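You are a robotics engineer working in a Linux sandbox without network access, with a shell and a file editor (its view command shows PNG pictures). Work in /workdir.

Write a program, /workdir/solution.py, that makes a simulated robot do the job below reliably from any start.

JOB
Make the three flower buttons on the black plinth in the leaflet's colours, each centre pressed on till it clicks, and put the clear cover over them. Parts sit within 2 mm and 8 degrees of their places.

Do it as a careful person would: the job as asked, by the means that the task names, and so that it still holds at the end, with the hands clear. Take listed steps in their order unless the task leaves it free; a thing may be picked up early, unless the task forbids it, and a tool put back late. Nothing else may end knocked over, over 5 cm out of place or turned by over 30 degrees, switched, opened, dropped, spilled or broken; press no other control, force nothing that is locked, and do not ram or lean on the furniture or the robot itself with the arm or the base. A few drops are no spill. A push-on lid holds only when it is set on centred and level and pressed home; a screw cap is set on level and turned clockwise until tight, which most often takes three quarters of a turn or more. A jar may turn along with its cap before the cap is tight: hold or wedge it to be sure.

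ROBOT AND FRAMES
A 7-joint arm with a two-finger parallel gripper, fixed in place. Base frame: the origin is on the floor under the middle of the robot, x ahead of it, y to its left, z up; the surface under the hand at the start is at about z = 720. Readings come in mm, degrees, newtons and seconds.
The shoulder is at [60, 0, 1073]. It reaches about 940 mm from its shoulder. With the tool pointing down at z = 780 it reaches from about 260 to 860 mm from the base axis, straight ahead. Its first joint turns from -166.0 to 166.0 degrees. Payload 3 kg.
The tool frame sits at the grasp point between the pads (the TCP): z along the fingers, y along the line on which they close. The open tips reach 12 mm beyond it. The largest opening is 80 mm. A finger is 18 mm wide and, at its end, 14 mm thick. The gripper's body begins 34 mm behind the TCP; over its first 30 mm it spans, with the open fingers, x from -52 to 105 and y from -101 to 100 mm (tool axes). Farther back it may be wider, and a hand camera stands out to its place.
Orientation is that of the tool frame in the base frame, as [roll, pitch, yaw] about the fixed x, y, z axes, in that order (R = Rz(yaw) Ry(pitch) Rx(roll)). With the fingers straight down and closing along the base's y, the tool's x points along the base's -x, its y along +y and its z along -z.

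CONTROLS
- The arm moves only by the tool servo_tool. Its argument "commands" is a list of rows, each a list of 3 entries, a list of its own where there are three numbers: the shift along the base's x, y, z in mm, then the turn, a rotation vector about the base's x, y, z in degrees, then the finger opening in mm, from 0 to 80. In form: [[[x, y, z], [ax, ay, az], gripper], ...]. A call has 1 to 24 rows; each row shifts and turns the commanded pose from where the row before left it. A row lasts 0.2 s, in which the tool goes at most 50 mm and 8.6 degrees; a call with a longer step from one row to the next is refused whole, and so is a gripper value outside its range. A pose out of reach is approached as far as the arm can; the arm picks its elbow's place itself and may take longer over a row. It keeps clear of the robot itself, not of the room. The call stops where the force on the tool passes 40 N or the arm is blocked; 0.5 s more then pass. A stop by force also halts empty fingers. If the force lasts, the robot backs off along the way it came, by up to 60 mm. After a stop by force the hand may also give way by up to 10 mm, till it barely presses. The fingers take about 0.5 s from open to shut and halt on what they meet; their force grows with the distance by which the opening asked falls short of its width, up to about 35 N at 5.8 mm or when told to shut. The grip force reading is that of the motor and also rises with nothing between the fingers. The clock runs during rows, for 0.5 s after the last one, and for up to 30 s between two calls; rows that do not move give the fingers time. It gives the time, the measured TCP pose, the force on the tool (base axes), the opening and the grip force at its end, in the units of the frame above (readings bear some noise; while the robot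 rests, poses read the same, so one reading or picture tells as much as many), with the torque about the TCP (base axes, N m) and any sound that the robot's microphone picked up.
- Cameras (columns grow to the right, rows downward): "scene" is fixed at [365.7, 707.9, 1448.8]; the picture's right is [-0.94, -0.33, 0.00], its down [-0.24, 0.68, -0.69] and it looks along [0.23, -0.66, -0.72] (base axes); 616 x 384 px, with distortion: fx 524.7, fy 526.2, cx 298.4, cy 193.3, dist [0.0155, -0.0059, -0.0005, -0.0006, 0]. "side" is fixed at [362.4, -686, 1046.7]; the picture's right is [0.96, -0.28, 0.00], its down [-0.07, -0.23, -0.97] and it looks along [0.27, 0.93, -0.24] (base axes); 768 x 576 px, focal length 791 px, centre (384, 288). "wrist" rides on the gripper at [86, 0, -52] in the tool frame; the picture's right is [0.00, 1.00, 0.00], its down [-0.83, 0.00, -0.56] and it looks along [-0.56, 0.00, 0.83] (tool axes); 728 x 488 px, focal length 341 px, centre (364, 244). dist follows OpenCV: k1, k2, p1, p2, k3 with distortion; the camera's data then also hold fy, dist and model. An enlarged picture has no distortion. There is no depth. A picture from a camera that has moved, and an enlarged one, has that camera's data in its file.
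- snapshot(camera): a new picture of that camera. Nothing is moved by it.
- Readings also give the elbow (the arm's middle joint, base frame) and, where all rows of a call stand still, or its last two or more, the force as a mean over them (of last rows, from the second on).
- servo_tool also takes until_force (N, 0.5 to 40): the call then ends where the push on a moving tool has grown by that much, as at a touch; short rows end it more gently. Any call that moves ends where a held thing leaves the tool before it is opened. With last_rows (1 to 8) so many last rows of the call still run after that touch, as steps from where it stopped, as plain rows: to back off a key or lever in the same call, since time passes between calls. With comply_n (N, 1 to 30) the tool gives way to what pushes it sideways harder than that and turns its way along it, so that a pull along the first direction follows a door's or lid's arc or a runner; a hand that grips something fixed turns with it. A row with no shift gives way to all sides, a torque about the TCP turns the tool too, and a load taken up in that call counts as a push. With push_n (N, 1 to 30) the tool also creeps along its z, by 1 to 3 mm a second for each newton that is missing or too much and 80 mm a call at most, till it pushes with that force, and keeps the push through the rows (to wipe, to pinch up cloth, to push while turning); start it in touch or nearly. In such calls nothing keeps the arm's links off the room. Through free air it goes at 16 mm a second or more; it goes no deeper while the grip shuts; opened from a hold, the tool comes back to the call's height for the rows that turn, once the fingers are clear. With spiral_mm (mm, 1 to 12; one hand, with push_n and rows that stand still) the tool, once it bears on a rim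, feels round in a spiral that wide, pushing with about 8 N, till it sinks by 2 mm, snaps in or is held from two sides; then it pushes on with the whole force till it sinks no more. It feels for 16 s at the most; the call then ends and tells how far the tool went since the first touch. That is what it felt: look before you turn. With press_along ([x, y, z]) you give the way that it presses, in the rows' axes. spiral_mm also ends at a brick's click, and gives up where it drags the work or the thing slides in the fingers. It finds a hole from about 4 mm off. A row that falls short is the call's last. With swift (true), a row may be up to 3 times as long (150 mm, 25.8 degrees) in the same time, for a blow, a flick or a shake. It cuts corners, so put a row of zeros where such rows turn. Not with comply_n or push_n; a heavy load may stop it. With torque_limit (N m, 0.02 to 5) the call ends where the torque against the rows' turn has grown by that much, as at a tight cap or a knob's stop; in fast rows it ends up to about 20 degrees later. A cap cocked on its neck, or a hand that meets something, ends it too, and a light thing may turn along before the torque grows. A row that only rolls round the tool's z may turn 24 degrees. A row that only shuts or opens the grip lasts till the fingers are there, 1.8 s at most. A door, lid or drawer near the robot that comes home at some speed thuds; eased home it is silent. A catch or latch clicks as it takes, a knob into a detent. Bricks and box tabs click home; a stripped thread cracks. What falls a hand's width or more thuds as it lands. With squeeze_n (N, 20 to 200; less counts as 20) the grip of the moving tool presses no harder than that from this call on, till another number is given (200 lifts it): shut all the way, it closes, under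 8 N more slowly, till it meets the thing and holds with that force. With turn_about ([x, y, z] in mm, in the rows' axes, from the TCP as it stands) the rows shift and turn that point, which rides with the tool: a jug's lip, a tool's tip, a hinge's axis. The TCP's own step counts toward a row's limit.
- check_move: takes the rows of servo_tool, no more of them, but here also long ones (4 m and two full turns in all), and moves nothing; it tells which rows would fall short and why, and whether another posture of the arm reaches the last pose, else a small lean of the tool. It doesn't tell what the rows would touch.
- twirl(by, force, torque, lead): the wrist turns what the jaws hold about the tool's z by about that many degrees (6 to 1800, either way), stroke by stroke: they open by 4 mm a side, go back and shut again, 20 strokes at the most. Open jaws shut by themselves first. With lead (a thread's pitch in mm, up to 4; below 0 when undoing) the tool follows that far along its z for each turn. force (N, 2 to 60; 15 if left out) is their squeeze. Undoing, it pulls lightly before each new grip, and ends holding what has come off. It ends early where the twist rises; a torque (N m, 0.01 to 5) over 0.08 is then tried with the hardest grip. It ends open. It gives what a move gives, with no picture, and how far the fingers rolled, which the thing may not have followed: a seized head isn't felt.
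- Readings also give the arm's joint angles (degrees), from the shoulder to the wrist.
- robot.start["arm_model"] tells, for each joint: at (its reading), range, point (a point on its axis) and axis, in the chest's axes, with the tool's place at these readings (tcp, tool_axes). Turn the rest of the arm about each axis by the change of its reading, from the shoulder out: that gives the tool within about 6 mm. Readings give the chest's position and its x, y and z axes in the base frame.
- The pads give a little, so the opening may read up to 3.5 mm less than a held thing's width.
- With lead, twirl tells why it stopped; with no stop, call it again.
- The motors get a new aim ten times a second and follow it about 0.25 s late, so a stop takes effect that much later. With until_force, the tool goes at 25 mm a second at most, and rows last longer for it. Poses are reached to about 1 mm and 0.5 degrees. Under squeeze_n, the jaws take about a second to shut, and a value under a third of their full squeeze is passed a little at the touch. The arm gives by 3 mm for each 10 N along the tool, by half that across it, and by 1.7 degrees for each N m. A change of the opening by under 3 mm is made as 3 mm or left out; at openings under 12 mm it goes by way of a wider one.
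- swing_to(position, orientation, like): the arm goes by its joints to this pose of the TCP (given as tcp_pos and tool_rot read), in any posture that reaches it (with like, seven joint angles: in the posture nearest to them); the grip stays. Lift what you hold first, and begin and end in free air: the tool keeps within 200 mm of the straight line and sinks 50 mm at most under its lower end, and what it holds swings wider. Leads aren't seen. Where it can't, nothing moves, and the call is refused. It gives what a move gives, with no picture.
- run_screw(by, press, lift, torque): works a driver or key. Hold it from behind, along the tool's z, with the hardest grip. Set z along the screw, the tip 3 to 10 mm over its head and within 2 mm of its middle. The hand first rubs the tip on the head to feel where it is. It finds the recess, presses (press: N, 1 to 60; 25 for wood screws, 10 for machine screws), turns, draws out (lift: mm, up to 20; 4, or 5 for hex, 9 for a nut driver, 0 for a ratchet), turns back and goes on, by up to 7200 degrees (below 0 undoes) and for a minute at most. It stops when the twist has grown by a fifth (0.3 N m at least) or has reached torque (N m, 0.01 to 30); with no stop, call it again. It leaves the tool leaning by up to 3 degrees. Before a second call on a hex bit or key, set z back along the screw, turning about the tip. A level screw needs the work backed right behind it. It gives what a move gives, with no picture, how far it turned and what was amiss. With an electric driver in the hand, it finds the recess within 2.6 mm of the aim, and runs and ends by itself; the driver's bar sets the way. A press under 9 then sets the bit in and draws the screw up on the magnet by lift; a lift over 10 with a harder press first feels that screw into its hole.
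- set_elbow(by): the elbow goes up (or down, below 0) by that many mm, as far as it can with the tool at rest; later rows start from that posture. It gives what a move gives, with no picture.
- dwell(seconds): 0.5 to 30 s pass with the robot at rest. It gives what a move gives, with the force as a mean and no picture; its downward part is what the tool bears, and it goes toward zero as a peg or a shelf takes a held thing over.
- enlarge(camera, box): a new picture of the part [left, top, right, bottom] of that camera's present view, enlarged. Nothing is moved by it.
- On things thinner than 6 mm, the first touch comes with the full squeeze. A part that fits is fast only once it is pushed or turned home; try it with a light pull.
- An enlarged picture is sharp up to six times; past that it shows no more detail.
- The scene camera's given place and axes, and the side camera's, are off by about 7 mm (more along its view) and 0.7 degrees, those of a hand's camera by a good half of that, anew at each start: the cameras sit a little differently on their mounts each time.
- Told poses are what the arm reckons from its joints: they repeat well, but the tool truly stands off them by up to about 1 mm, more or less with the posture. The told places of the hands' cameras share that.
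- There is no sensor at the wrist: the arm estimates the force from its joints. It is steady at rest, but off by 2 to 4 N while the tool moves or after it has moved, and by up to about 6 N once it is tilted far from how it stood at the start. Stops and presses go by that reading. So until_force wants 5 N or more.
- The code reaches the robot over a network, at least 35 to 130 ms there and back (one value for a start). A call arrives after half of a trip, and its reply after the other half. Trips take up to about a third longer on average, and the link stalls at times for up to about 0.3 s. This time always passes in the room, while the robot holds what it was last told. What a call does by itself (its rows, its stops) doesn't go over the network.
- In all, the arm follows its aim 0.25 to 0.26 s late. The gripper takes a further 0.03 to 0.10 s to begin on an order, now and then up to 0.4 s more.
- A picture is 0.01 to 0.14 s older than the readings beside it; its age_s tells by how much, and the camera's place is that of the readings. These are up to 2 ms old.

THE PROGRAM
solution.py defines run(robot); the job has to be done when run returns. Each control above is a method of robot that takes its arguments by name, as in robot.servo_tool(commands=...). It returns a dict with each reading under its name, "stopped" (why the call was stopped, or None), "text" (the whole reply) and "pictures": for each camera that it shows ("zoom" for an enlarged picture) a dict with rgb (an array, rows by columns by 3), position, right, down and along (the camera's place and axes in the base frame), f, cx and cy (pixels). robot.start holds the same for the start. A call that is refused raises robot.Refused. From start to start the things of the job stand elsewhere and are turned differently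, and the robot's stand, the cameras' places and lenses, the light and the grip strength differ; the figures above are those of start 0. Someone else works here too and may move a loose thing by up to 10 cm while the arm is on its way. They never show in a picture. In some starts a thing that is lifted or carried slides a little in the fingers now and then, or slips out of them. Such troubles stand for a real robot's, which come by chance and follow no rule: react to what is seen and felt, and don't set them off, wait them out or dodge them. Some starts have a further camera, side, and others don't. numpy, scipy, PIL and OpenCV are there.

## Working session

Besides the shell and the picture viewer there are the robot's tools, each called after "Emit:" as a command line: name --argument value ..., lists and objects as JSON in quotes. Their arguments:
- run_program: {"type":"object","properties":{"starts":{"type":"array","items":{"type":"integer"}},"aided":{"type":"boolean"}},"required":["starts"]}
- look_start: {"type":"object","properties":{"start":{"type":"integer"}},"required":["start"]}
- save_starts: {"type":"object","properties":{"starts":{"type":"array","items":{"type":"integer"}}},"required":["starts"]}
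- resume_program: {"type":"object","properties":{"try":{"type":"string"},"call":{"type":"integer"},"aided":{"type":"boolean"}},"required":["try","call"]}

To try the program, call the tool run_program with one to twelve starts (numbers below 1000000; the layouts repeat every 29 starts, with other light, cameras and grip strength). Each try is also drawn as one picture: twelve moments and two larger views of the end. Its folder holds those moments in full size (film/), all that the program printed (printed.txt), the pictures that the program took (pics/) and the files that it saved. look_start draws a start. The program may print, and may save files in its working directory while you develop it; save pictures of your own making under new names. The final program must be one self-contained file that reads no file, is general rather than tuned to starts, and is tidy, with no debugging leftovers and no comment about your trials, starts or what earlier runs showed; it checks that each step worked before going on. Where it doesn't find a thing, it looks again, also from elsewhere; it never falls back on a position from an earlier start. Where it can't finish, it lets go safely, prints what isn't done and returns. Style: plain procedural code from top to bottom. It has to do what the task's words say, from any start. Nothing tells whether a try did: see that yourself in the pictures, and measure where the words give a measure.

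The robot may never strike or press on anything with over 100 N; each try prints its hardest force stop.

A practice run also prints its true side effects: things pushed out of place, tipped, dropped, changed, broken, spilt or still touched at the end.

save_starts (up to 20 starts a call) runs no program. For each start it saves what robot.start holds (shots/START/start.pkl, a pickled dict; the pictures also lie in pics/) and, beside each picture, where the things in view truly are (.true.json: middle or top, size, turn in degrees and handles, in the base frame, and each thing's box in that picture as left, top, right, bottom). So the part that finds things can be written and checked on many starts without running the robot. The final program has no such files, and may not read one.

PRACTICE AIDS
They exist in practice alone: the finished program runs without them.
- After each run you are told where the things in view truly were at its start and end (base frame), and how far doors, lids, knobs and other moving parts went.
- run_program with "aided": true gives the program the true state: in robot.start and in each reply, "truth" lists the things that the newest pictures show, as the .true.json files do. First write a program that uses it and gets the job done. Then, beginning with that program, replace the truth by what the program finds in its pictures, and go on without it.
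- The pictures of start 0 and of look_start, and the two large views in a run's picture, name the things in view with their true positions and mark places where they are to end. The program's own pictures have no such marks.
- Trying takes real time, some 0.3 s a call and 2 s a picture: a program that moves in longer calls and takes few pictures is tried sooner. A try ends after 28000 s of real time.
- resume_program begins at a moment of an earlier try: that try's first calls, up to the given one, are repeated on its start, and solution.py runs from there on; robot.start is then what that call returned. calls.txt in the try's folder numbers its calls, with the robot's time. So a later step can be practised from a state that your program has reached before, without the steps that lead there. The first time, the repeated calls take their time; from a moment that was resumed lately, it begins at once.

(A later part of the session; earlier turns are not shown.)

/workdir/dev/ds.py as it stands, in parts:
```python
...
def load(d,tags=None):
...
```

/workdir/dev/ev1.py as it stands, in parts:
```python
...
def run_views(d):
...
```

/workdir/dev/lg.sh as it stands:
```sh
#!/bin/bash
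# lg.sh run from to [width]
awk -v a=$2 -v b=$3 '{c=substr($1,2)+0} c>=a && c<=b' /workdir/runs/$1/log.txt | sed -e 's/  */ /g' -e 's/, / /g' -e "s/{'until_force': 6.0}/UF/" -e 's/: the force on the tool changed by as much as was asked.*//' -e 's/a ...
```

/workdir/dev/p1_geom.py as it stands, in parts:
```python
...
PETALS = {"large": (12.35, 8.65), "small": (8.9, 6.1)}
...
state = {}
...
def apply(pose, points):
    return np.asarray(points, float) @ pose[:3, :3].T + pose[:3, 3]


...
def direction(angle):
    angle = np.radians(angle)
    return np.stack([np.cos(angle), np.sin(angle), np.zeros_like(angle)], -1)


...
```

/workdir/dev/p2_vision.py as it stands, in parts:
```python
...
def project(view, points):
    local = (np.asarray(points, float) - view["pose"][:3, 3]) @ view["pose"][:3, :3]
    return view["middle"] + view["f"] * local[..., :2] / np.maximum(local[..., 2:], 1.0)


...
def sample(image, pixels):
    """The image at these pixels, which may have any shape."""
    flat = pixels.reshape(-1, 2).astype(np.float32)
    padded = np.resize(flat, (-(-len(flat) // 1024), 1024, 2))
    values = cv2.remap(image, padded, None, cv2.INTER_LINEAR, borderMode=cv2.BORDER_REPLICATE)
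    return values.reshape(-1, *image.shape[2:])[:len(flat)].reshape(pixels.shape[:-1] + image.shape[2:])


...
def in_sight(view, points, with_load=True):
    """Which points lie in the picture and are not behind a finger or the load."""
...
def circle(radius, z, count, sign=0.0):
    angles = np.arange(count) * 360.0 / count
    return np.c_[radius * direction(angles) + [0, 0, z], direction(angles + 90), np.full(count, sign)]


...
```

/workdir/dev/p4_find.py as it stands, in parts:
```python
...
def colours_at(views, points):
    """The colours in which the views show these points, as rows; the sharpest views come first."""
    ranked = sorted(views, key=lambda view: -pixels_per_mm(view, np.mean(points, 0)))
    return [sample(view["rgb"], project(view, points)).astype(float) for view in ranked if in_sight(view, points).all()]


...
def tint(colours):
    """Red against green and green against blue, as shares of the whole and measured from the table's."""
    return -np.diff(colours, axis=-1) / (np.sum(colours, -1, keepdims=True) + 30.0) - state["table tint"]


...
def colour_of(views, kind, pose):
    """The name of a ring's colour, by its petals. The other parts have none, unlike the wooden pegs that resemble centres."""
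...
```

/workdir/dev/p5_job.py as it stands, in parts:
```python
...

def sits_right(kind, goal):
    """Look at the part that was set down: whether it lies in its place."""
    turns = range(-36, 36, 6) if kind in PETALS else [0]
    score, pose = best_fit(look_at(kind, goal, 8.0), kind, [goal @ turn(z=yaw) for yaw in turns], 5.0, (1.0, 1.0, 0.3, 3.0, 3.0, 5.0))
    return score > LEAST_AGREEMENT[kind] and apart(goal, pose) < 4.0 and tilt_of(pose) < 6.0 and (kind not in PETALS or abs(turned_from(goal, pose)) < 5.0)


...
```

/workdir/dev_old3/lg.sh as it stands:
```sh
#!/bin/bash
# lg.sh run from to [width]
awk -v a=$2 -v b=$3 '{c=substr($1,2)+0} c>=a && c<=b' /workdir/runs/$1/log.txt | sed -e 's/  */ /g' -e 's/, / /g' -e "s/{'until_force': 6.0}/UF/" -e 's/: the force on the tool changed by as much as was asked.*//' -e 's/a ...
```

```bash
cd /workdir/dev && ./lg.sh 036_start60 192 282 230 | grep -v '\] s[0-9]' | head -40; grep mount ../runs/036_start60/log.txt
```

```text
[204 324s] looks_right small 0.25 [710.11 359.69 773.5 ] yaw 34.9 tilt 0.1 | tool [14.04 12.13 67.56] yaw 112.1 tilt 179.6 pic 200
[204 324s] looks_right small 0.12 [710.65 361.56 773.5 ] yaw 35.0 tilt 0.1 | tool [ 7.7 -7.5 67.6] yaw -148.4 tilt 179.7 pic 202
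[204 324s] looks_right small 0.04 [710.13 360.03 773.5 ] yaw 34.8 tilt 0.1 | tool [ 30.8 -10.84 67.29] yaw -47.8 tilt 179.8 pic 204
[211 346s] looks_right small 0.09 [644.65 414.23 745.6 ] yaw 28.9 tilt 65.3 | tool [13.66 20.06 68.98] yaw 123.7 tilt 114.7 pic 207
[211 346s] looks_right small 0.48 [644.73 413.93 745.6 ] yaw 29.2 tilt 64.9 | tool [ 2.53 -9.6 69.15] yaw -137.1 tilt 115.1 pic 209
[211 346s] looks_right small 0.39 [644.21 413.97 745.6 ] yaw 28.9 tilt 65.7 | tool [ 33.91 -17.24 68.87] yaw -36.1 tilt 114.3 pic 211
[218 369s] looks_right small 0.17 [615.91 384.6 745.34] yaw 37.4 tilt 65.3 | tool [29.69 -7.54 69.31] yaw 113.6 tilt 114.5 pic 214
[218 369s] looks_right small 0.21 [616.29 385.53 745.34] yaw 37.3 tilt 65.2 | tool [24.51 10.15 70.8 ] yaw -145.4 tilt 114.9 pic 216
[218 369s] looks_right small 0.65 [615.38 384.88 745.34] yaw 36.2 tilt 63.1 | tool [ 8.3 1.59 71.16] yaw -45.2 tilt 116.4 pic 218
[218 369s] NOTE SEARCH- small [663.78 324.07 784.69] yaw 0.0 tilt 0.0 TRUE [([666.0 324.0 742.0] -20.0 0)]
[233 401s] SURVEY plinth [762.11 123.58 747.39] yaw -4.1 tilt 0.5 True [('sy' 664 324) ('sr' 734 353) ('c' 718 216) ('c' 824 198) ('c' 864 41) ('c' 582 148)]
[235 420s] looks_right small 0.95 [663.99 324.06 742.69] yaw 52.1 tilt 0.1 | tool [50.41 -0.31 85.22] yaw -145.8 tilt 179.6 pic 235
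[235 420s] NOTE INSP-small
[248 464s] looks_right small 0.08 [634.62 388.73 743.64] yaw 45.8 tilt 39.9 | tool [10.74 -8.19 69.54] yaw 106.7 tilt 139.7 pic 244
[248 464s] looks_right small 0.40 [633.46 388.62 743.65] yaw 46.0 tilt 39.8 | tool [29.72 -8.42 70.99] yaw -153.6 tilt 139.9 pic 246
[248 464s] looks_right small 0.23 [633.65 388.47 743.65] yaw 45.8 tilt 40.0 | tool [26.29 10.65 71.08] yaw -53.3 tilt 139.7 pic 248
[255 487s] looks_right small 0.17 [615.31 386.89 744.55] yaw 32.9 tilt 62.9 | tool [32.05 -4.1 70.29] yaw 119.1 tilt 116.9 pic 251
[255 487s] looks_right small 0.18 [615.16 385.46 744.55] yaw 33.0 tilt 62.9 | tool [25.21 10.93 70.34] yaw -141.7 tilt 117.1 pic 253
[255 487s] looks_right small 0.69 [614.92 385.76 744.55] yaw 32.9 tilt 62.8 | tool [ 8.5 1.09 70.28] yaw -41.1 tilt 117.1 pic 255
[262 511s] looks_right small 0.07 [706.13 425.31 744.19] yaw 61.4 tilt 0.0 | tool [26. 15.26 78.86] yaw 89.0 tilt 180.0 pic 258
[262 511s] looks_right small 0.22 [706.14 424.41 744.19] yaw 61.5 tilt 0.1 | tool [ 6.42 2.71 77.31] yaw -171.0 tilt 179.9 pic 260
[262 511s] looks_right small 0.20 [706.88 424.37 744.19] yaw 61.5 tilt 0.1 | tool [ 21.09 -16.44 77.45] yaw -71.5 tilt 179.9 pic 262
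[262 511s] NOTE SEARCH- small [664.46 324.44 742.97] yaw 52.7 tilt 0.6 TRUE [([666.0 324.0 742.0] -20.0 0)]
[273 540s] swing_to [406.9 290.0 1000.0] [36.3 -10.8 3.6 142.1 1.0 48.9 3.4] None
[277 546s] SURVEY plinth [762.11 123.58 747.39] yaw -4.1 tilt 0.5 True [('sy' 616 -131) ('sr' 734 354) ('c' 865 40) ('c' 824 200) ('c' 718 216) ('c' 582 148)]
[279 562s] looks_right small 0.43 [ 614.07 -134.4 742.19] yaw 22.3 tilt 0.1 | tool [51.95 -3.38 84.88] yaw 145.3 tilt 179.7 pic 279
[279 562s] NOTE INSP-small
[13 18s] mount [ 1.89  1.59 10.53  0.26  0.41 -0.26] score 0.91
```

```bash
cd /workdir/dev && cat p2_vision.py
```

```text
# ---------------------------------------------------------------- pictures

def told_pose(picture):
    pose = shift(*picture["position"])
    axes = np.column_stack([picture["right"], picture["down"], picture["along"]])
    pose[:3, :3] = Rotation.from_matrix(axes).as_matrix()
    return pose


def mount_pose(error):
    return shift(*error[:3]) @ turn(*error[3:])


def hand_view(picture):
    """A picture of the hand camera, with the camera's true pose and the fingers that stand in it."""
    told = told_pose(picture)
    return {"rgb": np.ascontiguousarray(picture["rgb"]), "told": told, "pose": told @ state["mount"],
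            "f": picture["f"], "middle": np.array([picture["cx"], picture["cy"]]) - 0.5,
            "tool": told @ inverse(state["camera"]), "opening": state["opening"], "load": state["load"]}


def from_tool(view):
    """The same view with the tool frame in place of the base frame."""
    return {**view, "pose": inverse(view["tool"]) @ view["pose"], "tool": np.eye(4)}


def project(view, points):
    local = (np.asarray(points, float) - view["pose"][:3, 3]) @ view["pose"][:3, :3]
    return view["middle"] + view["f"] * local[..., :2] / np.maximum(local[..., 2:], 1.0)


def pixels_per_mm(view, point):
    return view["f"] / max((point - view["pose"][:3, 3]) @ view["pose"][:3, 2], 1.0)


def sample(image, pixels):
    """The image at these pixels, which may have any shape."""
    flat = pixels.reshape(-1, 2).astype(np.float32)
    padded = np.resize(flat, (-(-len(flat) // 1024), 1024, 2))
    values = cv2.remap(image, padded, None, cv2.INTER_LINEAR, borderMode=cv2.BORDER_REPLICATE)
    return values.reshape(-1, *image.shape[2:])[:len(flat)].reshape(pixels.shape[:-1] + image.shape[2:])


def finger_boxes(opening):
    """Boxes (low corner, high corner) in the tool frame that the fingers fill."""
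    inner = opening / 2
    one = [((-9, inner, -8), (9, inner + 14.5, TIP)), ((-10, inner + 9, -18), (10, inner + 21, -8)),
           ((-11, inner + 12, -34), (11, inner + 27, -18))]
    other = [((low[0], -high[1], low[2]), (high[0], -low[1], high[2])) for low, high in one]
    return np.array(one + other, float)


def screens(view, with_load):
    """The boxes in the tool frame that hide the room: the fingers and, if asked for, a load other than the clear cover."""
    load = view["load"]
    opaque = with_load and 0.0 < abs(load).max(initial=0.0) < 60.0
    return list(finger_boxes(view["opening"])) + ([(load.min(0), load.max(0))] if opaque else [])


def in_picture(view, points):
    pixels = project(view, points)
    return (pixels > 3).all(-1) & (pixels < np.subtract(view["rgb"].shape[1::-1], 4)).all(-1)


def in_sight(view, points, with_load=True):
    """Which points lie in the picture and are not behind a finger or the load."""
    seen = in_picture(view, points)
    into_tool = inverse(view["tool"])
    eye = apply(into_tool, view["pose"][:3, 3])
    rays = apply(into_tool, points) - eye + 1e-9
    for low, high in screens(view, with_load):
        a, b = (low - 0.3 - eye) / rays, (high + 0.3 - eye) / rays
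        enter, leave = np.minimum(a, b).max(-1), np.maximum(a, b).min(-1)
        seen &= ~((enter < leave) & (enter < 1.0))
    return seen


def tones(view, kind):
    """Log brightness and two colour shares, weighted for the edges of this kind of thing."""
    if "tones" not in view:
        rgb = cv2.GaussianBlur(view["rgb"].astype(np.float32), (0, 0), 0.8) + 10.0
        total = rgb.sum(2)
        view["tones"] = np.dstack([np.log(total), (rgb[..., 0] - rgb[..., 1]) / total,
                                   (rgb[..., 1] - rgb[..., 2]) / total])
    weights = (0.35, 4.0, 4.0) if kind in PETALS else (1.0, 1.5, 1.5)
    return view["tones"] * np.float32(weights)


def edge_field(image, blur, faint):
    """Per pixel the doubled angle of the edge's normal as a vector, near 1 long where the edge is clear."""
    smooth = cv2.GaussianBlur(image, (0, 0), blur)
    gx, gy = (cv2.Sobel(smooth, cv2.CV_32F, a, 1 - a, scale=blur / 8).reshape(*image.shape[:2], -1) for a in (1, 0))
    xx, yy, xy = (gx * gx).sum(2), (gy * gy).sum(2), (gx * gy).sum(2)
    return np.dstack([xx - yy, 2 * xy]) / (xx + yy + faint ** 2)[..., None]


def doubled(normals):
    return np.stack([normals[..., 0] ** 2 - normals[..., 1] ** 2, 2 * normals[..., 0] * normals[..., 1]], -1)


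# ---------------------------------------------------------------- outlines of the things
# Each gives, in the thing's frame and for an eye in that frame, rows of:
# a point on an edge, the edge's direction, and +1, -1 or 0 where its left is brighter, darker or either.

def circle(radius, z, count, sign=0.0):
    angles = np.arange(count) * 360.0 / count
    return np.c_[radius * direction(angles) + [0, 0, z], direction(angles + 90), np.full(count, sign)]


def line(start, end, spacing, sign=0.0, trim=0.0):
    start, end = np.array(start, float), np.array(end, float)
    length = np.linalg.norm(end - start)
    count = max(int(round((length - 2 * trim) / spacing)), 1)
    along = trim + (np.arange(count) + 0.5) / count * (length - 2 * trim)
    way = unit(end - start)
    return np.c_[start + along[:, None] * way, np.tile(way, (count, 1)), np.full(count, sign)]


def rectangle(half_x, half_y, z, spacing, trim=3.0):
    corners = [(half_x, -half_y, z), (half_x, half_y, z), (-half_x, half_y, z), (-half_x, -half_y, z)]
    return np.vstack([line(corners[i], corners[(i + 1) % 4], spacing, trim=trim) for i in range(4)])


def behind_cylinder(points, eye, radius, low, high):
    """Which points an upright cylinder about the z axis hides from the eye."""
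    rays = eye - points
    heights = np.linspace(low, high, 8)[:, None]
    part = (heights - points[:, 2]) / np.where(abs(rays[:, 2]) < 1e-6, 1e-6, rays[:, 2])
    crossing = points[:, :2] + part[..., None] * rays[:, :2]
    return ((part > 0) & (np.linalg.norm(crossing, axis=-1) < radius)).any(0)


def post_outline(eye, bare_from):
    side = POST_RADIUS * direction(bearing(eye) + 90.0)
    edges = [circle(POST_RADIUS - 1.0, POST_HEIGHT, 20, 1.0)]
    if np.hypot(*eye[:2]) > 0.4 * abs(eye[2]):
        edges += [line(s * side + [0, 0, bare_from + 0.5], s * side + [0, 0, POST_HEIGHT - 1.8], 0.8) for s in (1, -1)]
    return np.vstack(edges)


def revolved(profile):
    return np.vstack([circle(radius, z, 48)[:, :3] for radius, z in profile])


def back_aslant(eye):
    """Seen from the side or from below: the disc, the stub that points toward the eye and what shows of the other."""
    near, far = (POST_PROFILE, SHANK_PROFILE) if eye[2] > -1.0 else (SHANK_PROFILE, POST_PROFILE)
    (radius, root), end = near[0], near[-1][1]
    disc = np.vstack([silhouette(revolved(DISC_PROFILE), eye, 72), circle(*DISC_PROFILE[0 if eye[2] > -1.0 else -1], 60)])
    stub, other = np.vstack([silhouette(revolved(near), eye, 40), circle(*near[-1], 20)]), silhouette(revolved(far), eye, 40)
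    hidden = behind_cylinder(other[:, :3], eye, DISC_RADIUS + 0.5, -3.0, 0.0) | (abs(other[:, 2] + 1.5) < 1.7)
    return np.vstack([disc[~behind_cylinder(disc[:, :3], eye, radius + 0.5, root, end)], stub[abs(stub[:, 2] - root) > 0.2], other[~hidden]])


def back_outline(eye):
    if unit(eye)[2] < 0.55:
        return back_aslant(eye)
    upper, lower = circle(DISC_RADIUS, 0.0, 72), circle(DISC_RADIUS, -2.0, 72)
    facing = unit(upper[:, :3]) @ unit(eye)
    upper[facing < 0.15, 6] = 1.0
    upper = upper[~behind_cylinder(upper[:, :3], eye, POST_RADIUS + 0.7, 0.5, POST_HEIGHT)]
    return np.vstack([upper, lower[facing > 0.35], post_outline(eye, 0.0)])


def ring_outline(eye, kind):
    offset, radius = PETALS[kind]
    rounding = 1.4
    petals = np.repeat(np.arange(5) * 72.0, 17)
    angles = petals + np.tile(np.linspace(-72, 72, 17), 5)
    spine = offset * direction(petals) + (radius - rounding) * direction(angles)
    along = direction(angles + 90)
    outward = unit(np.cross(along, eye - spine)) * np.sign(eye[2])
    return np.c_[spine + rounding * outward, along, np.zeros(len(spine))]


def silhouette(surface, eye, count, sign=0.0):
    """The outline of the convex body that these points span."""
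    ahead = unit(surface.mean(0) - eye)
    right = unit(np.cross(ahead, [0.3, 0.2, 1.0]))
    rays = surface - eye
    flat = 100 * np.c_[rays @ right, rays @ np.cross(ahead, right)] / (rays @ ahead)[:, None]
    order = cv2.convexHull(flat.astype(np.float32), clockwise=True, returnPoints=False)[:, 0]
    corners = surface[np.r_[order, order[0]]]
    run = np.r_[0, np.cumsum(np.linalg.norm(np.diff(corners, axis=0), axis=1))]
    steps = np.linspace(0, run[-1], count, endpoint=False)
    points, before, after = (np.column_stack([np.interp((steps + by) % run[-1], run, axis) for axis in corners.T]) for by in (0, -0.7, 0.7))
    return np.c_[points, unit(after - before), np.full(count, sign)]


def bare_centre_outline(eye):
    return silhouette(revolved(CENTRE_PROFILE), eye, 64)


def centre_outline(eye):
    """The silhouette with the underside's edges, or with the shoulder where the bright dome meets the wall that mirrors the table."""
    if unit(eye)[2] < -0.2:
        return np.vstack([bare_centre_outline(eye), circle(CENTRE_PROFILE[0][0], 0.0, 40), circle(SOCKET_RADIUS, 0.0, 30)])
    shoulder = circle(6.85, 7.3, 60, 1.0)
    return np.vstack([bare_centre_outline(eye), shoulder[(shoulder[:, :2] @ unit(eye[:2]) > -2.0) & (unit(eye)[2] > 0.4)]])


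def seats_outline(eye):
    """On each seat the hole or the widest part."""
    edges = []
    for seat, x in enumerate(SEATS):
        kind = next((kind for kind in ("large", "back") if (kind, seat) in state["built"]), None)
        origin = np.array([x, 0, SEATED.get(kind, 0.0)])
        edges.append((outline(kind, eye - origin) if kind else circle(HOLE_RADIUS, 0.0, 36, -1.0)) + np.r_[origin, 0, 0, 0, 0])
    return np.vstack(edges)


def plinth_outline(eye):
    """The seats, and the step's upper edges where no part hides them."""
    step = rectangle(STEP[0], STEP[1], 0.0, 3.0)
    for seat, x in enumerate(SEATS):
        if ("large", seat) in state["built"]:
            step = step[~behind_cylinder(step[:, :3] - [x, 0, 0], eye - [x, 0, 0], 21.0, 2.0, 10.0)]
    return np.vstack([step, seats_outline(eye)])


def cover_outline(eye):
    """The rounded box, which is lighter than what lies behind it, and the inner edge of its rim."""
    half_x, half_y, height = COVER
    rings = [(ROUNDING * np.cos(angle), ROUNDING * (np.sin(angle) - 1.0)) for angle in np.linspace(0, np.pi / 2, 5)] + [(ROUNDING, -height)]
    corner = np.vstack([radius * direction(np.linspace(0, 90, 5)) + [half_x - ROUNDING, half_y - ROUNDING, z] for radius, z in rings])
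    surface = np.vstack([corner * [x, y, 1] for x in (1, -1) for y in (1, -1)])
    return np.vstack([silhouette(surface, eye, 200, 1.0), rectangle(half_x - WALL, half_y - WALL, -height, 5.0)])


def fingers_outline(eye):
    """Edges of the fully open fingers, in the tool frame."""
    one = np.vstack([line(start, end, 0.8, trim=1.0) for start, end in FINGER_EDGES])
    return np.vstack([one, one * [1, -1, 1, 1, -1, 1, 1]])


def outline(kind, eye):
    if kind in PETALS:
        return ring_outline(eye, kind)
    if kind == "post":
        return post_outline(eye, 6.0)
    return {"back": back_outline, "centre": centre_outline, "plinth": plinth_outline, "seats": seats_outline,
            "cover": cover_outline, "bare centre": bare_centre_outline, "fingers": fingers_outline}[kind](eye)


def visible_outline(view, kind, pose):
    """Points of the thing's outline that the view shows: own frame, pixels, pixel normals and signs."""
    edges = outline(kind, apply(inverse(pose), view["pose"][:3, 3]))
    points = apply(pose, edges[:, :3])
    edges = edges[in_picture(view, points) if kind == "fingers" else in_sight(view, points, kind in ("plinth", "seats"))]
    pixels = project(view, apply(pose, edges[:, :3]))
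    along = unit(project(view, apply(pose, edges[:, :3] + 0.1 * edges[:, 3:6])) - pixels)
    return edges[:, :3], pixels, np.c_[along[:, 1], -along[:, 0]], edges[:, 6]


# ---------------------------------------------------------------- fitting outlines to pictures

# How far a fit may move a thing: when its height and tilt are known, when its tilt is known, when neither is,
# and when it only makes up for the error of one view.
RESTING = (3.0, 3.0, 0.4, 0.3, 0.3, 10.0)
LEVEL = (3.0, 3.0, 3.0, 0.3, 0.3, 10.0)
LEANING = (4.0, 4.0, 4.0, 12.0, 12.0, 12.0)
ONE_VIEW = (1.0, 1.0, 0.1, 1.0, 1.0, 1.0)


def edges_of(image, kind, blur, scale):
    """The edge field of a picture with so many pixels to the mm. For the shiny centres, with their strong shadows, only sharp edges count."""
    if kind == "centre":
        image = 2.4 * (image - cv2.GaussianBlur(image, (0, 0), max(0.3 * scale, 1.5)))
    return edge_field(image, blur, 0.005 if kind == "cover" else 0.012)


def field_of(view, kind, point, blur):
    scale = pixels_per_mm(view, point)
    blur = round(max(blur * scale, 1.0) * 2) / 2
    if (kind, blur) not in view:
        view[kind, blur] = edges_of(tones(view, kind), kind, blur, scale)
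    return view[kind, blur]


def socket_sign(view, pose):
    """For a centre with its underside to the camera: 1 if a sharp step lies within a smooth ring, else -1. Otherwise 0."""
    if unit(view["pose"][:3, 3] - pose[:3, 3]) @ pose[:3, 2] > -0.7 or pixels_per_mm(view, pose[:3, 3]) < 4.0:
        return 0.0
    rings = apply(pose, [circle(SOCKET_RADIUS + beyond, 0.0, 36)[:, :3] for beyond in (-0.5, 0.5, 1.5, 2.5)])
    steps = abs(np.diff(sample(tones(view, "centre"), project(view, rings))[..., 0], axis=0)).mean(1)
    return 1.0 if steps[0] > 2.0 * (steps[1] + steps[2] + 0.02) else -1.0


def rim_shading(views, kind, pose):
    """How much more the brightness of a ring's upper face bends near the petals' rims than farther in; None if no view shows it."""
    offset, radius = PETALS[kind]
    petals, profiles = np.repeat(np.arange(5) * 72.0, 3), []
    arcs = direction((petals + np.tile([-40.0, 0.0, 40.0], 5))[:, None] + np.linspace(-14.0, 14.0, 15))
    face = offset * direction(petals)[:, None, None] + (radius - np.arange(1.0, 5.0, 0.2))[:, None, None] * arcs[:, None] + [0, 0, 1.5]
    for view in views:
        points = apply(fit([view], kind, pose, ONE_VIEW, (0.8, 0.5, 0.4)), face)
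        if unit(view["pose"][:3, 3] - pose[:3, 3]) @ pose[:3, 2] > 0.6:
            profiles.extend(sample(tones(view, "plain")[..., 0], project(view, points)).mean(2)[in_sight(view, points[:, 0, 7])])
    if not profiles:
        return None
    light = gaussian_filter1d(profiles, 0.8, axis=1, mode="nearest")
    bends = np.percentile(abs(light[:, :-6] - 2 * light[:, 3:-3] + light[:, 6:]), 75, axis=0)
    return float(bends[2] - bends[11:].mean())


def agreement(views, kind, pose):
    """From 0 to about 1: how well the pictures' edges run along the thing's outline."""
    votes, count = 0.0, 0
    for view in views:
        _, pixels, normals, signs = visible_outline(view, kind, pose)
        if len(pixels):
            vote = (sample(field_of(view, kind, pose[:3, 3], 0.15), pixels) * doubled(normals)).sum(1)
            if kind == "cover":
                right, left = sample(tones(view, kind), pixels + np.array([-3.0, 3.0])[:, None, None] * normals)[..., 0]
                vote *= signs * (left - right) >= 0.0
            votes, count = votes + vote.sum() + 0.25 * len(vote) * (kind == "centre" and socket_sign(view, pose)), count + len(vote)
    return float(votes / max(count, 20))


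def best_shift(views, kind, pose, span, step):
    """The level shift within the span (one for both x and y, or one each) at which the outline meets most edges: (score, pose)."""
    offsets = [np.arange(-(reach // step), reach // step + 1) * step for reach in np.broadcast_to(span, 2)]
    grid = np.stack(np.meshgrid(*offsets, [0.0]), -1).reshape(-1, 3)
    total, count = np.zeros(len(grid)), 0
    for view in views:
        points, _, normals, _ = visible_outline(view, kind, pose)
        if len(points):
            pixels = project(view, apply(pose, points)[None] + grid[:, None])
            total += (sample(field_of(view, kind, pose[:3, 3], 0.7 * step), pixels) * doubled(normals)).sum((1, 2))
            count += len(points)
    best = int(np.argmax(total))
    return total[best] / max(count, 20), shift(*grid[best]) @ pose


def find_edges(view, kind, pose, reach):
    """The picture's edges within reach of the outline: own points, found pixels, normals, px per mm, weights."""
    points, pixels, normals, signs = visible_outline(view, kind, pose)
    scale = pixels_per_mm(view, pose[:3, 3])
    if not len(points):
        return points, pixels, normals, scale, signs
    reach = max(reach * scale, 2.5)
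    across = np.linspace(-1.25, 1.25, 51) * reach
    along = np.linspace(-1, 1, 5) * max(0.3 * scale, 1.0)
    spots = (pixels[:, None, None] + across[None, :, None, None] * normals[:, None, None]
             + along[None, None, :, None] * (normals[:, ::-1] * [1, -1])[:, None, None])
    spacing = across[1] - across[0]
    blur = max(1.0, 0.08 * scale, 0.08 * reach) / spacing
    slope = gaussian_filter1d(sample(tones(view, kind), spots).mean(2), blur, axis=1, order=1, mode="nearest") * blur
    strength = np.linalg.norm(slope, axis=2) * (signs[:, None] * slope[..., 0] >= 0)
    peaks = np.zeros_like(strength)
    peaks[:, 1:-1] = strength[:, 1:-1] * (strength[:, 1:-1] >= np.maximum(strength[:, :-2], strength[:, 2:]))
    index = np.clip(np.argmax(peaks * np.exp(-(across / reach) ** 2), 1), 1, len(across) - 2)
    before, peak, after = (strength[np.arange(len(index)), index + k] for k in (-1, 0, 1))
    fine = np.clip(0.5 * (after - before) / np.maximum(2 * peak - before - after, 1e-9), -0.5, 0.5)
    weights = peak ** 2 / (peak ** 2 + 0.012 ** 2) * (index > 1)
    return points, pixels + normals * (across[index] + fine * spacing)[:, None], normals, scale, weights


def edge_misses(view, pose, edges):
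    points, pixels, normals, scale, _ = edges
    return ((project(view, apply(pose, points)) - pixels) * normals).sum(1) / scale


def fit(views, kind, pose, slack, reaches=(1.5, 0.8, 0.5, 0.4), prior=None):
    """The pose at which the outline lies on the edges. The slack says how far it may be from the prior."""
    prior = pose if prior is None else prior
    slack = np.array(slack, float)
    for reach in reaches:
        edges = [find_edges(view, kind, pose, reach) for view in views]
        weights = np.concatenate([e[4] for e in edges])
        for _ in range(4):
            trials = [pose] + [nudged(pose, 0.01 * row) for row in np.eye(6)]
            misses = np.array([np.concatenate([edge_misses(v, trial, e) for v, e in zip(views, edges)]) for trial in trials])
            slopes = (misses[1:] - misses[0]) / 0.01
            trust = weights / (1 + (misses[0] / (0.3 * reach)) ** 2) ** 2 / 0.3 ** 2
            normal = (slopes * trust) @ slopes.T + np.diag(slack ** -2)
            pull = (slopes * trust) @ misses[0] + difference(prior, pose) / slack ** 2
            pose = nudged(pose, -np.linalg.solve(normal, pull))
    return pose


def best_fit(views, kind, guesses, span, slack):
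    """Try each guess within the span and fit the most promising ones: (agreement, pose)."""
    step = {"centre": 0.25, "bare centre": 0.25, "back": 0.4, "post": 0.2, "fingers": 1.0}.get(kind, 0.5)
    reaches = (min(3.0 * step, 1.5), min(1.6 * step, 0.8), 0.5, 0.4)
    ranked = sorted((best_shift(views, kind, guess, span, step) for guess in guesses), key=lambda pair: -pair[0])
    poses = [fit(views, kind, pose, slack, reaches) for _, pose in ranked[:3]]
    return max(((agreement(views, kind, pose), pose) for pose in poses), key=lambda pair: pair[0])


# ---------------------------------------------------------------- how the hand camera sits on its mount

def matched_rays(views):
    """Features that two views share: rows of both views' numbers and both rays in the cameras' axes."""
    sift = cv2.SIFT_create(contrastThreshold=0.012, enable_precise_upscale=True)
    found = [sift.detectAndCompute(cv2.cvtColor(view["rgb"], cv2.COLOR_RGB2GRAY), None) for view in views]
    rays = [[(*((spot.pt - view["middle"]) / view["f"]), 1.0) for spot in spots] for view, (spots, _) in zip(views, found)]
    rows = []
    for a, b in combinations([index for index in range(len(views)) if len(rays[index]) > 1], 2):
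        for best, second in cv2.BFMatcher().knnMatch(found[a][1], found[b][1], k=2):
            if best.distance < 0.8 * second.distance:
                rows.append((a, b, *rays[a][best.queryIdx], *rays[b][best.trainIdx]))
    return np.reshape(rows, (-1, 8))


def triangulate(views, matches, mount):
    """Per match: the point, by how much its two rays miss each other, and whether they cross well."""
    poses = np.array([view["told"] @ mount for view in views])
    a, b = poses[matches[:, 0].astype(int)], poses[matches[:, 1].astype(int)]
    ray_a, ray_b = (unit(np.einsum("nij,nj->ni", p[:, :3, :3], r)) for p, r in ((a, matches[:, 2:5]), (b, matches[:, 5:])))
    normal, base = np.cross(ray_a, ray_b), b[:, :3, 3] - a[:, :3, 3]
    square = (normal ** 2).sum(1) + 1e-9
    far_a, far_b = ((np.cross(base, ray) * normal).sum(1) / square for ray in (ray_b, ray_a))
    sound = (np.minimum(far_a, far_b) > 150.0) & (np.minimum(far_a, far_b) < 800.0) & (square > 0.02)
    return a[:, :3, 3] + far_a[:, None] * ray_a, (unit(normal) * base).sum(1), sound


def solve_mount(views, matches):
    """The camera's error on its mount, and how sure it is: the turn from shared features, the shift from the fingers."""
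    _, misses, sound = triangulate(views, matches, np.eye(4))
    matches = matches[sound & (abs(misses) < 15.0)]
    place, spread, error = np.zeros(3), 4.0, np.zeros(6)
    own = [{**view, "pose": np.eye(4)} for view in views]
    for span in (15.0, 2.0):
        def residuals(values):
            return np.r_[triangulate(views, matches, mount_pose(values))[1], 0.5 * (values[:3] - place) / spread, values[3:]]

        error = least_squares(residuals, error, loss="cauchy", f_scale=0.7).x
        tool = inverse(state["camera"] @ mount_pose(np.r_[place, error[3:]]))
        guesses = [shift(z=z) @ tool for z in np.arange(-1.6, 1.61, 0.08) * span]
        score, tool = best_fit(own, "fingers", guesses, span, (9, 9, 9, 0.01, 0.01, 0.01))
        place, spread = inverse(tool @ state["camera"])[:3, 3], 0.1
    return mount_pose(np.r_[place, error[3:]]), score
```

```bash
cd /workdir/dev && cat ev1.py | head -50; grep -n "HUES\|IVORY" p1_geom.py; ls ../runs/036_start60/pics | sed -n 1,5p; ls ../runs/036_start60 | grep -E "fit_0(182|235)"
```

```text
# reload a run's views offline
exec(open('/workdir/dev/off.py').read())
def run_views(d):
    L=pickle.load(open(d+'/log.pkl','rb')); files=sorted(glob.glob(d+'/pics/*.png')); files=[f for f in files if 'zoom' in f or 'wrist' in f]
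    by={}
    for f in files:
        j=json.load(open(f[:-4]+'.json')); by.setdefault(tuple(np.round(j['position'],1))+(round(j['f']),round(j['cx'])),f)
    for k in ("mount","leaflet","camera","middle","plinth","table tint"):
        if L.get(k) is not None: state[k]=L[k]
    def get(n):
        v=dict(L['views'][n]); f=by[tuple(np.round(v['told'][:3,3],1))+(round(v['f']),round(v['middle'][0]+.5))]
        v['rgb']=cv2.imread(f)[:,:,::-1].copy(); v['file']=f; v['n']=n
        state['built']=v['built'] if 'built' in v else [(k,s) for k,c,s in STEPS[:v['done']]]
        return v
    return L,get
35:IVORY = (0.006, 0.035)
36:HUES = {"large": {"orange": 45.0, "pink": -25.0, "green": 160.0}, "small": {"yellow": 80.0, "red": 0.0}}
000_scene.json
000_scene.png
000_side.json
000_side.png
000_wrist.json
fit_0182_47_looks_right_small.jpg
fit_0235_58_looks_right_small.jpg
```

```bash
cd /workdir/dev && head -20 off.py && cat > g1.py <<'E'
exec(open('/workdir/dev/ev1.py').read())
L,get=run_views('/workdir/runs/036_start60')
print(state['table tint'])
ims=[]
for who,kind,score,pose,ns in L['fits']:
    if who=='looks_right' and kind=='small' and ns[0] in (141,182,235,323):
        v=get(ns[0]); spots=circle(PETALS[kind][0] + 0.2 * PETALS[kind][1], 1.5, 5)
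        c=colours_at([v],apply(pose,spots[:,:3])); print(ns,np.round(c[0]).tolist(),tint(np.median(c[0],0)),colour_of([v],kind,pose))
        ims.append(cv2.resize(v['rgb'],(485,325)))
cv2.imwrite('m.png',np.hstack(ims[:3])[:,:,::-1])
E
python3 g1.py
```

```text
# offline helpers: load the program's functions and saved pictures
import sys, json, glob, os, pickle, time, cv2, numpy as np
for _f in sorted(glob.glob('/workdir/dev/p[0-9]_*.py')): exec(compile(open(_f).read(),_f,'exec'))
np.set_printoptions(precision=2,suppress=True,linewidth=170)
NOM=np.eye(4); NOM[:3,:3]=Rotation.from_matrix(np.array([[0,1,0],[-.827,0,-.562],[-.562,0,.827]]).T).as_matrix(); NOM[:3,3]=[86.5,0,-52.5]
state.update(mount=np.eye(4),built=[],load=NO_LOAD)
def loadv(f,opening=80):
    d=json.load(open(f[:-4]+'.json')); d['rgb']=cv2.imread(f)[:,:,::-1].copy()
    state['tool']=told_pose(d)@inverse(NOM); state['opening']=opening
    v=hand_view(d); v['file']=f; return v
def draw(view,kind,pose,im=None,col=(0,255,0)):
    im=view['rgb'].copy() if im is None else im
    for u in visible_outline(view,kind,pose)[1]: cv2.circle(im,tuple(np.round(u*16).astype(int).tolist()),20,col,-1,cv2.LINE_AA,4)
    return im
def sheet(ims,out,cols=3,w=480,labels=None):
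    t=[]
    for i,im in enumerate(ims):
        im=cv2.resize(im,(w,int(w*im.shape[0]/im.shape[1])),interpolation=cv2.INTER_AREA)
        if labels: cv2.putText(im,str(labels[i]),(3,14),0,0.45,(255,255,0),1)
        t.append(im)
[ 0.01 -0.  ]
[141] [[236.0, 228.0, 221.0], [239.0, 230.0, 222.0], [240.0, 232.0, 225.0], [243.0, 236.0, 229.0], [242.0, 233.0, 227.0]] [0.   0.01] white
[182] [[254.0, 254.0, 151.0], [254.0, 255.0, 139.0], [255.0, 254.0, 149.0], [255.0, 255.0, 155.0], [255.0, 255.0, 162.0]] [-0.01  0.15] yellow
[235] [[248.0, 246.0, 189.0], [248.0, 247.0, 187.0], [248.0, 247.0, 189.0], [247.0, 246.0, 194.0], [247.0, 246.0, 192.0]] [-0.01  0.08] white
```

View /workdir/dev/m.png

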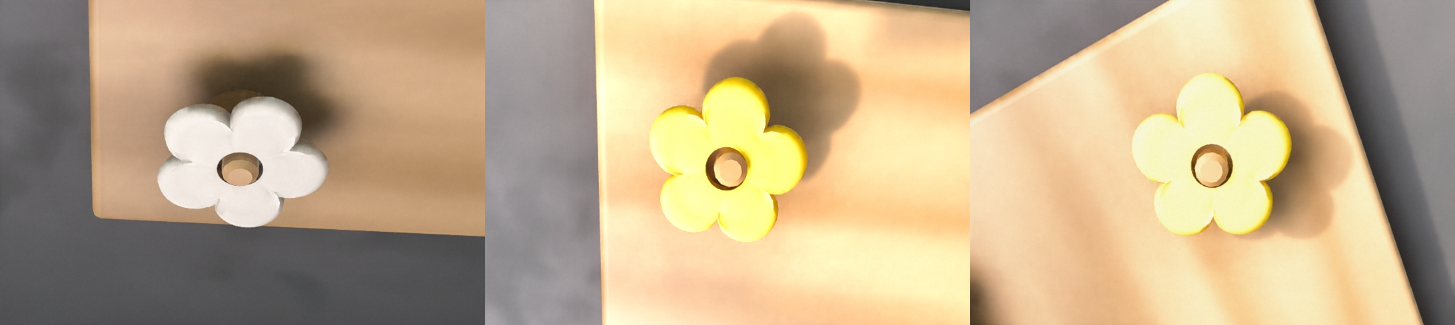

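```bash
cd /workdir/dev && ls ../runs | sed 's/_.*//' | sort | uniq -c | tail -12 | tr '\n' ' '; cat > g2.py <<'E'
exec(open('/workdir/dev/ev1.py').read())
rows=[]
for d in sorted(glob.glob('/workdir/runs/03[2-6]_*')+glob.glob('/workdir/runs/029_*')):
    try: L,get=run_views(d)
    except Exception as e: print(d,e); continue
    if not L.get('truths') or L.get('table tint') is None: continue
    for who,kind,score,pose,ns in L['fits']:
        if kind not in PETALS or score<0.7 or who not in ('looks_right','grasp','sits_right') or pose[2,2]<0.9: continue
        n=ns[-1]
        T=[t for c,tt in L['truths'] if abs(c-n)<=1 for t in tt if kind in t['name'] and 'petal' in t['name'] and np.linalg.norm(np.array(t['centre'])-pose[:3,3])<5]
        if not T: continue
        try: v=get(n)
        except KeyError: continue
        off,r=PETALS[kind]
        a=np.repeat(np.arange(5)*72.,7); b=a+np.tile(np.linspace(-60,60,7),5)
        out=[]
        for rr in (0.2*r,r-2.0,r-1.2,r-0.7):
            P=apply(pose,off*direction(a)+rr*direction(b)+[0,0,1.5 if rr<r-1.5 else 1.0])
            c=sample(v['rgb'],project(v,P)).astype(float); ok=in_sight(v,P); c[~ok]=np.nan
            out.append(c)
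        rows.append((os.path.basename(d),n,who,T[0]['name'].split()[1],np.array(out),state['table tint']))
pickle.dump(rows,open('cols.pkl','wb')); print(len(rows))
E
python3 g2.py
cat > g3.py <<'E'
exec(open('/workdir/dev/off.py').read())
rows=pickle.load(open('cols.pkl','rb'))
for name,f in (('mid',lambda c:np.nanmedian(c[0],0)),('r-2',lambda c:np.nanmedian(c[1],0)),('r-1.2',lambda c:np.nanmedian(c[2],0)),('r-.7',lambda c:np.nanmedian(c[3],0))):
  print(name)
  for col in 'white yellow red orange pink green'.split():
    H=[]
    for d,n,who,c,C,tt in rows:
        if c!=col: continue
        state['table tint']=tt; H.append(tint(f(C)))
    H=np.array(H); H=H[np.isfinite(H).all(1)]
    print('  ',col,len(H),np.percentile(np.linalg.norm(H,axis=1),[0,2,50,98,100]).round(3).tolist(),np.percentile(np.degrees(np.arctan2(H[:,1],H[:,0])),[0,2,50,98,100]).round().tolist())
E
python3 g3.py 2>&1 | grep -v Warn
```

```text
      1 025       8 026       1 027      10 028       4 029       4 030       2 031       4 032       6 033       5 034       3 035      12 036 1215
mid
   white 220 [0.005, 0.011, 0.023, 0.041, 0.049] [1.0, 35.0, 74.0, 142.0, 154.0]
   yellow 212 [0.046, 0.081, 0.343, 0.412, 0.44] [55.0, 67.0, 80.0, 101.0, 129.0]
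   red 218 [0.053, 0.076, 0.456, 0.549, 0.598] [-8.0, -5.0, -2.0, 2.0, 5.0]
   orange 196 [0.065, 0.097, 0.327, 0.412, 0.433] [17.0, 27.0, 47.0, 82.0, 89.0]
   pink 185 [0.055, 0.083, 0.318, 0.348, 0.357] [-40.0, -35.0, -21.0, -13.0, -9.0]
   green 184 [0.061, 0.076, 0.363, 0.418, 0.487] [-2.0, 141.0, 152.0, 155.0, 157.0]
r-2
   white 220 [0.004, 0.011, 0.024, 0.044, 0.05] [-159.0, 36.0, 78.0, 150.0, 162.0]
   yellow 212 [0.041, 0.076, 0.347, 0.414, 0.439] [66.0, 72.0, 80.0, 101.0, 137.0]
   red 218 [0.076, 0.102, 0.464, 0.562, 0.594] [-5.0, -4.0, -2.0, 2.0, 3.0]
   orange 196 [0.066, 0.086, 0.33, 0.413, 0.419] [21.0, 34.0, 49.0, 85.0, 88.0]
   pink 185 [0.041, 0.079, 0.313, 0.349, 0.362] [-51.0, -35.0, -22.0, -17.0, -16.0]
   green 184 [0.056, 0.105, 0.375, 0.424, 0.437] [142.0, 145.0, 153.0, 156.0, 161.0]
r-1.2
   white 220 [0.005, 0.011, 0.024, 0.044, 0.05] [-172.0, 41.0, 77.0, 149.0, 166.0]
   yellow 212 [0.048, 0.079, 0.366, 0.415, 0.429] [66.0, 73.0, 80.0, 101.0, 129.0]
   red 218 [0.074, 0.105, 0.479, 0.556, 0.594] [-5.0, -4.0, -2.0, 1.0, 3.0]
   orange 196 [0.072, 0.086, 0.363, 0.415, 0.423] [23.0, 33.0, 49.0, 76.0, 82.0]
   pink 185 [0.056, 0.082, 0.32, 0.349, 0.364] [-43.0, -32.0, -21.0, -18.0, -16.0]
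   green 184 [0.057, 0.102, 0.387, 0.425, 0.453] [141.0, 145.0, 153.0, 155.0, 158.0]
r-.7
   white 220 [0.005, 0.013, 0.023, 0.041, 0.049] [11.0, 41.0, 77.0, 142.0, 154.0]
   yellow 212 [0.057, 0.096, 0.371, 0.423, 0.429] [66.0, 71.0, 79.0, 97.0, 121.0]
   red 218 [0.081, 0.1, 0.495, 0.558, 0.589] [-5.0, -4.0, -2.0, 2.0, 3.0]
   orange 196 [0.067, 0.091, 0.37, 0.423, 0.428] [22.0, 31.0, 48.0, 70.0, 77.0]
   pink 185 [0.055, 0.088, 0.31, 0.351, 0.359] [-37.0, -30.0, -21.0, -15.0, -14.0]
   green 184 [0.062, 0.094, 0.387, 0.429, 0.449] [141.0, 144.0, 152.0, 155.0, 156.0]
```

```bash
cd /workdir/dev && cat > g3.py <<'E'
exec(open('/workdir/dev/off.py').read())
rows=pickle.load(open('cols.pkl','rb'))
def top(C,q,sel):
    c=C[sel].reshape(-1,3); c=c[np.isfinite(c).all(1)]
    if not len(c): return np.full(2,np.nan),None
    t=tint(c); n=np.linalg.norm(t,axis=1); k=n>=np.percentile(n,q)
    return np.median(t[k],0),np.median(c[k],0)
for name,q,sel in (('top50 all',50,[0,1,2,3]),('top30 rim',70,[2,3]),('top30 1.2',70,[2])):
  print(name)
  for col in 'white yellow red orange pink green'.split():
    H=[];I=[]
    for d,n,who,c,C,tt in rows:
        if c!=col: continue
        state['table tint']=tt; h,cc=top(C,q,sel)
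        if cc is not None: H.append(h); I.append((d,n,who,cc.round().tolist()))
    H=np.array(H); N=np.linalg.norm(H,axis=1); o=np.argsort(N*(-1 if col=='white' else 1))
    print('  ',col,len(H),np.percentile(N,[0,2,50,98,100]).round(3).tolist(),np.percentile(np.degrees(np.arctan2(H[:,1],H[:,0])),[0,2,50,98,100]).round().tolist(), [I[i] for i in o[:2]] if name=='top30 rim' else '')
E
python3 g3.py 2>&1 | grep -v Warn
```

```text
top50 all
   white 220 [0.007, 0.015, 0.026, 0.046, 0.049] [-178.0, 31.0, 79.0, 154.0, 177.0] 
   yellow 212 [0.066, 0.093, 0.39, 0.427, 0.442] [68.0, 73.0, 80.0, 98.0, 118.0] 
   red 218 [0.078, 0.103, 0.497, 0.559, 0.594] [-5.0, -4.0, -2.0, 1.0, 3.0] 
   orange 196 [0.079, 0.099, 0.391, 0.421, 0.428] [22.0, 30.0, 48.0, 56.0, 72.0] 
   pink 185 [0.071, 0.101, 0.333, 0.356, 0.362] [-32.0, -27.0, -21.0, -16.0, -14.0] 
   green 184 [0.064, 0.106, 0.397, 0.436, 0.444] [143.0, 144.0, 153.0, 154.0, 155.0] 
top30 rim
   white 220 [0.011, 0.018, 0.027, 0.046, 0.057] [-174.0, 30.0, 79.0, 155.0, 178.0] [('033_start54', 552, 'sits_right', [230.0, 253.0, 255.0]), ('029_start36', 174, 'sits_right', [255.0, 255.0, 255.0])]
   yellow 212 [0.072, 0.104, 0.399, 0.434, 0.444] [70.0, 74.0, 79.0, 88.0, 115.0] [('036_start68', 362, 'sits_right', [254.0, 254.0, 185.0]), ('035_start56', 477, 'sits_right', [254.0, 246.0, 204.0])]
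   red 218 [0.082, 0.109, 0.519, 0.563, 0.597] [-5.0, -4.0, -2.0, 1.0, 3.0] [('036_start68', 366, 'sits_right', [254.0, 183.0, 164.0]), ('035_start56', 481, 'sits_right', [254.0, 191.0, 208.0])]
   orange 196 [0.087, 0.102, 0.409, 0.43, 0.435] [23.0, 31.0, 48.0, 53.0, 57.0] [('036_start69', 458, 'sits_right', [255.0, 190.0, 175.0]), ('036_start64', 381, 'sits_right', [255.0, 190.0, 164.0])]
   pink 185 [0.083, 0.104, 0.342, 0.363, 0.383] [-24.0, -22.0, -20.0, -16.0, -12.0] [('035_start56', 476, 'sits_right', [246.0, 185.0, 220.0]), ('036_start68', 361, 'sits_right', [255.0, 182.0, 180.0])]
   green 184 [0.068, 0.112, 0.411, 0.447, 0.457] [143.0, 145.0, 152.0, 154.0, 155.0] [('035_start56', 480, 'sits_right', [219.0, 253.0, 242.0]), ('036_start61', 371, 'sits_right', [192.0, 254.0, 228.0])]
top30 1.2
   white 220 [0.01, 0.016, 0.027, 0.046, 0.054] [-174.0, 27.0, 80.0, 155.0, 178.0] 
   yellow 212 [0.072, 0.104, 0.399, 0.434, 0.445] [70.0, 74.0, 79.0, 91.0, 115.0] 
   red 218 [0.082, 0.108, 0.512, 0.566, 0.598] [-5.0, -4.0, -2.0, 1.0, 3.0] 
   orange 196 [0.084, 0.104, 0.409, 0.431, 0.434] [21.0, 31.0, 48.0, 53.0, 59.0] 
   pink 185 [0.084, 0.106, 0.342, 0.363, 0.378] [-24.0, -23.0, -21.0, -16.0, -13.0] 
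   green 184 [0.068, 0.112, 0.408, 0.447, 0.456] [143.0, 145.0, 152.0, 154.0, 155.0] 
```

```bash
cd /workdir/dev && sed -i "s/if c!=col: continue/if c!=col or who=='sits_right': continue/; s/(('top50 all',50,\[0,1,2,3\]),/(('mid',0,[0]),/; s/('top30 rim',70,\[2,3\]),//; s/name=='top30 rim'/name!='mid'/" g3.py && python3 g3.py 2>&1 | grep -v Warn
```

```text
mid
   white 118 [0.012, 0.014, 0.025, 0.038, 0.046] [39.0, 52.0, 82.0, 120.0, 145.0] 
   yellow 116 [0.063, 0.095, 0.38, 0.403, 0.431] [75.0, 75.0, 80.0, 96.0, 99.0] 
   red 123 [0.315, 0.34, 0.471, 0.543, 0.589] [-4.0, -4.0, -2.0, -1.0, -0.0] 
   orange 92 [0.174, 0.191, 0.342, 0.412, 0.418] [37.0, 39.0, 47.0, 62.0, 62.0] 
   pink 83 [0.243, 0.258, 0.323, 0.346, 0.357] [-25.0, -24.0, -21.0, -19.0, -18.0] 
   green 85 [0.268, 0.274, 0.371, 0.414, 0.421] [148.0, 150.0, 153.0, 155.0, 156.0] 
top30 1.2
   white 118 [0.015, 0.018, 0.027, 0.045, 0.046] [37.0, 54.0, 83.0, 125.0, 143.0] [('035_start44', 206, 'looks_right', [254.0, 255.0, 255.0]), ('035_start44', 230, 'looks_right', [255.0, 255.0, 255.0])]
   yellow 116 [0.122, 0.235, 0.4, 0.424, 0.437] [75.0, 76.0, 79.0, 89.0, 95.0] [('034_start56', 1179, 'looks_right', [255.0, 255.0, 187.0]), ('036_start60', 235, 'looks_right', [249.0, 245.0, 130.0])]
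   red 123 [0.436, 0.438, 0.511, 0.564, 0.598] [-5.0, -4.0, -2.0, -1.0, -0.0] [('034_start57', 298, 'looks_right', [194.0, 48.0, 65.0]), ('034_start57', 319, 'looks_right', [190.0, 48.0, 64.0])]
   orange 92 [0.293, 0.371, 0.413, 0.431, 0.434] [40.0, 43.0, 48.0, 52.0, 53.0] [('034_start56', 100, 'looks_right', [234.0, 141.0, 53.0]), ('035_start56', 104, 'looks_right', [231.0, 123.0, 29.0])]
   pink 83 [0.323, 0.329, 0.343, 0.366, 0.378] [-22.0, -22.0, -20.0, -16.0, -14.0] [('033_start54', 225, 'grasp', [143.0, 54.0, 112.0]), ('036_start58', 103, 'grasp', [139.0, 48.0, 96.0])]
   green 85 [0.367, 0.369, 0.413, 0.45, 0.456] [151.0, 151.0, 152.0, 155.0, 155.0] [('033_start54', 293, 'looks_right', [44.0, 204.0, 158.0]), ('033_start54', 266, 'looks_right', [52.0, 236.0, 181.0])]
```

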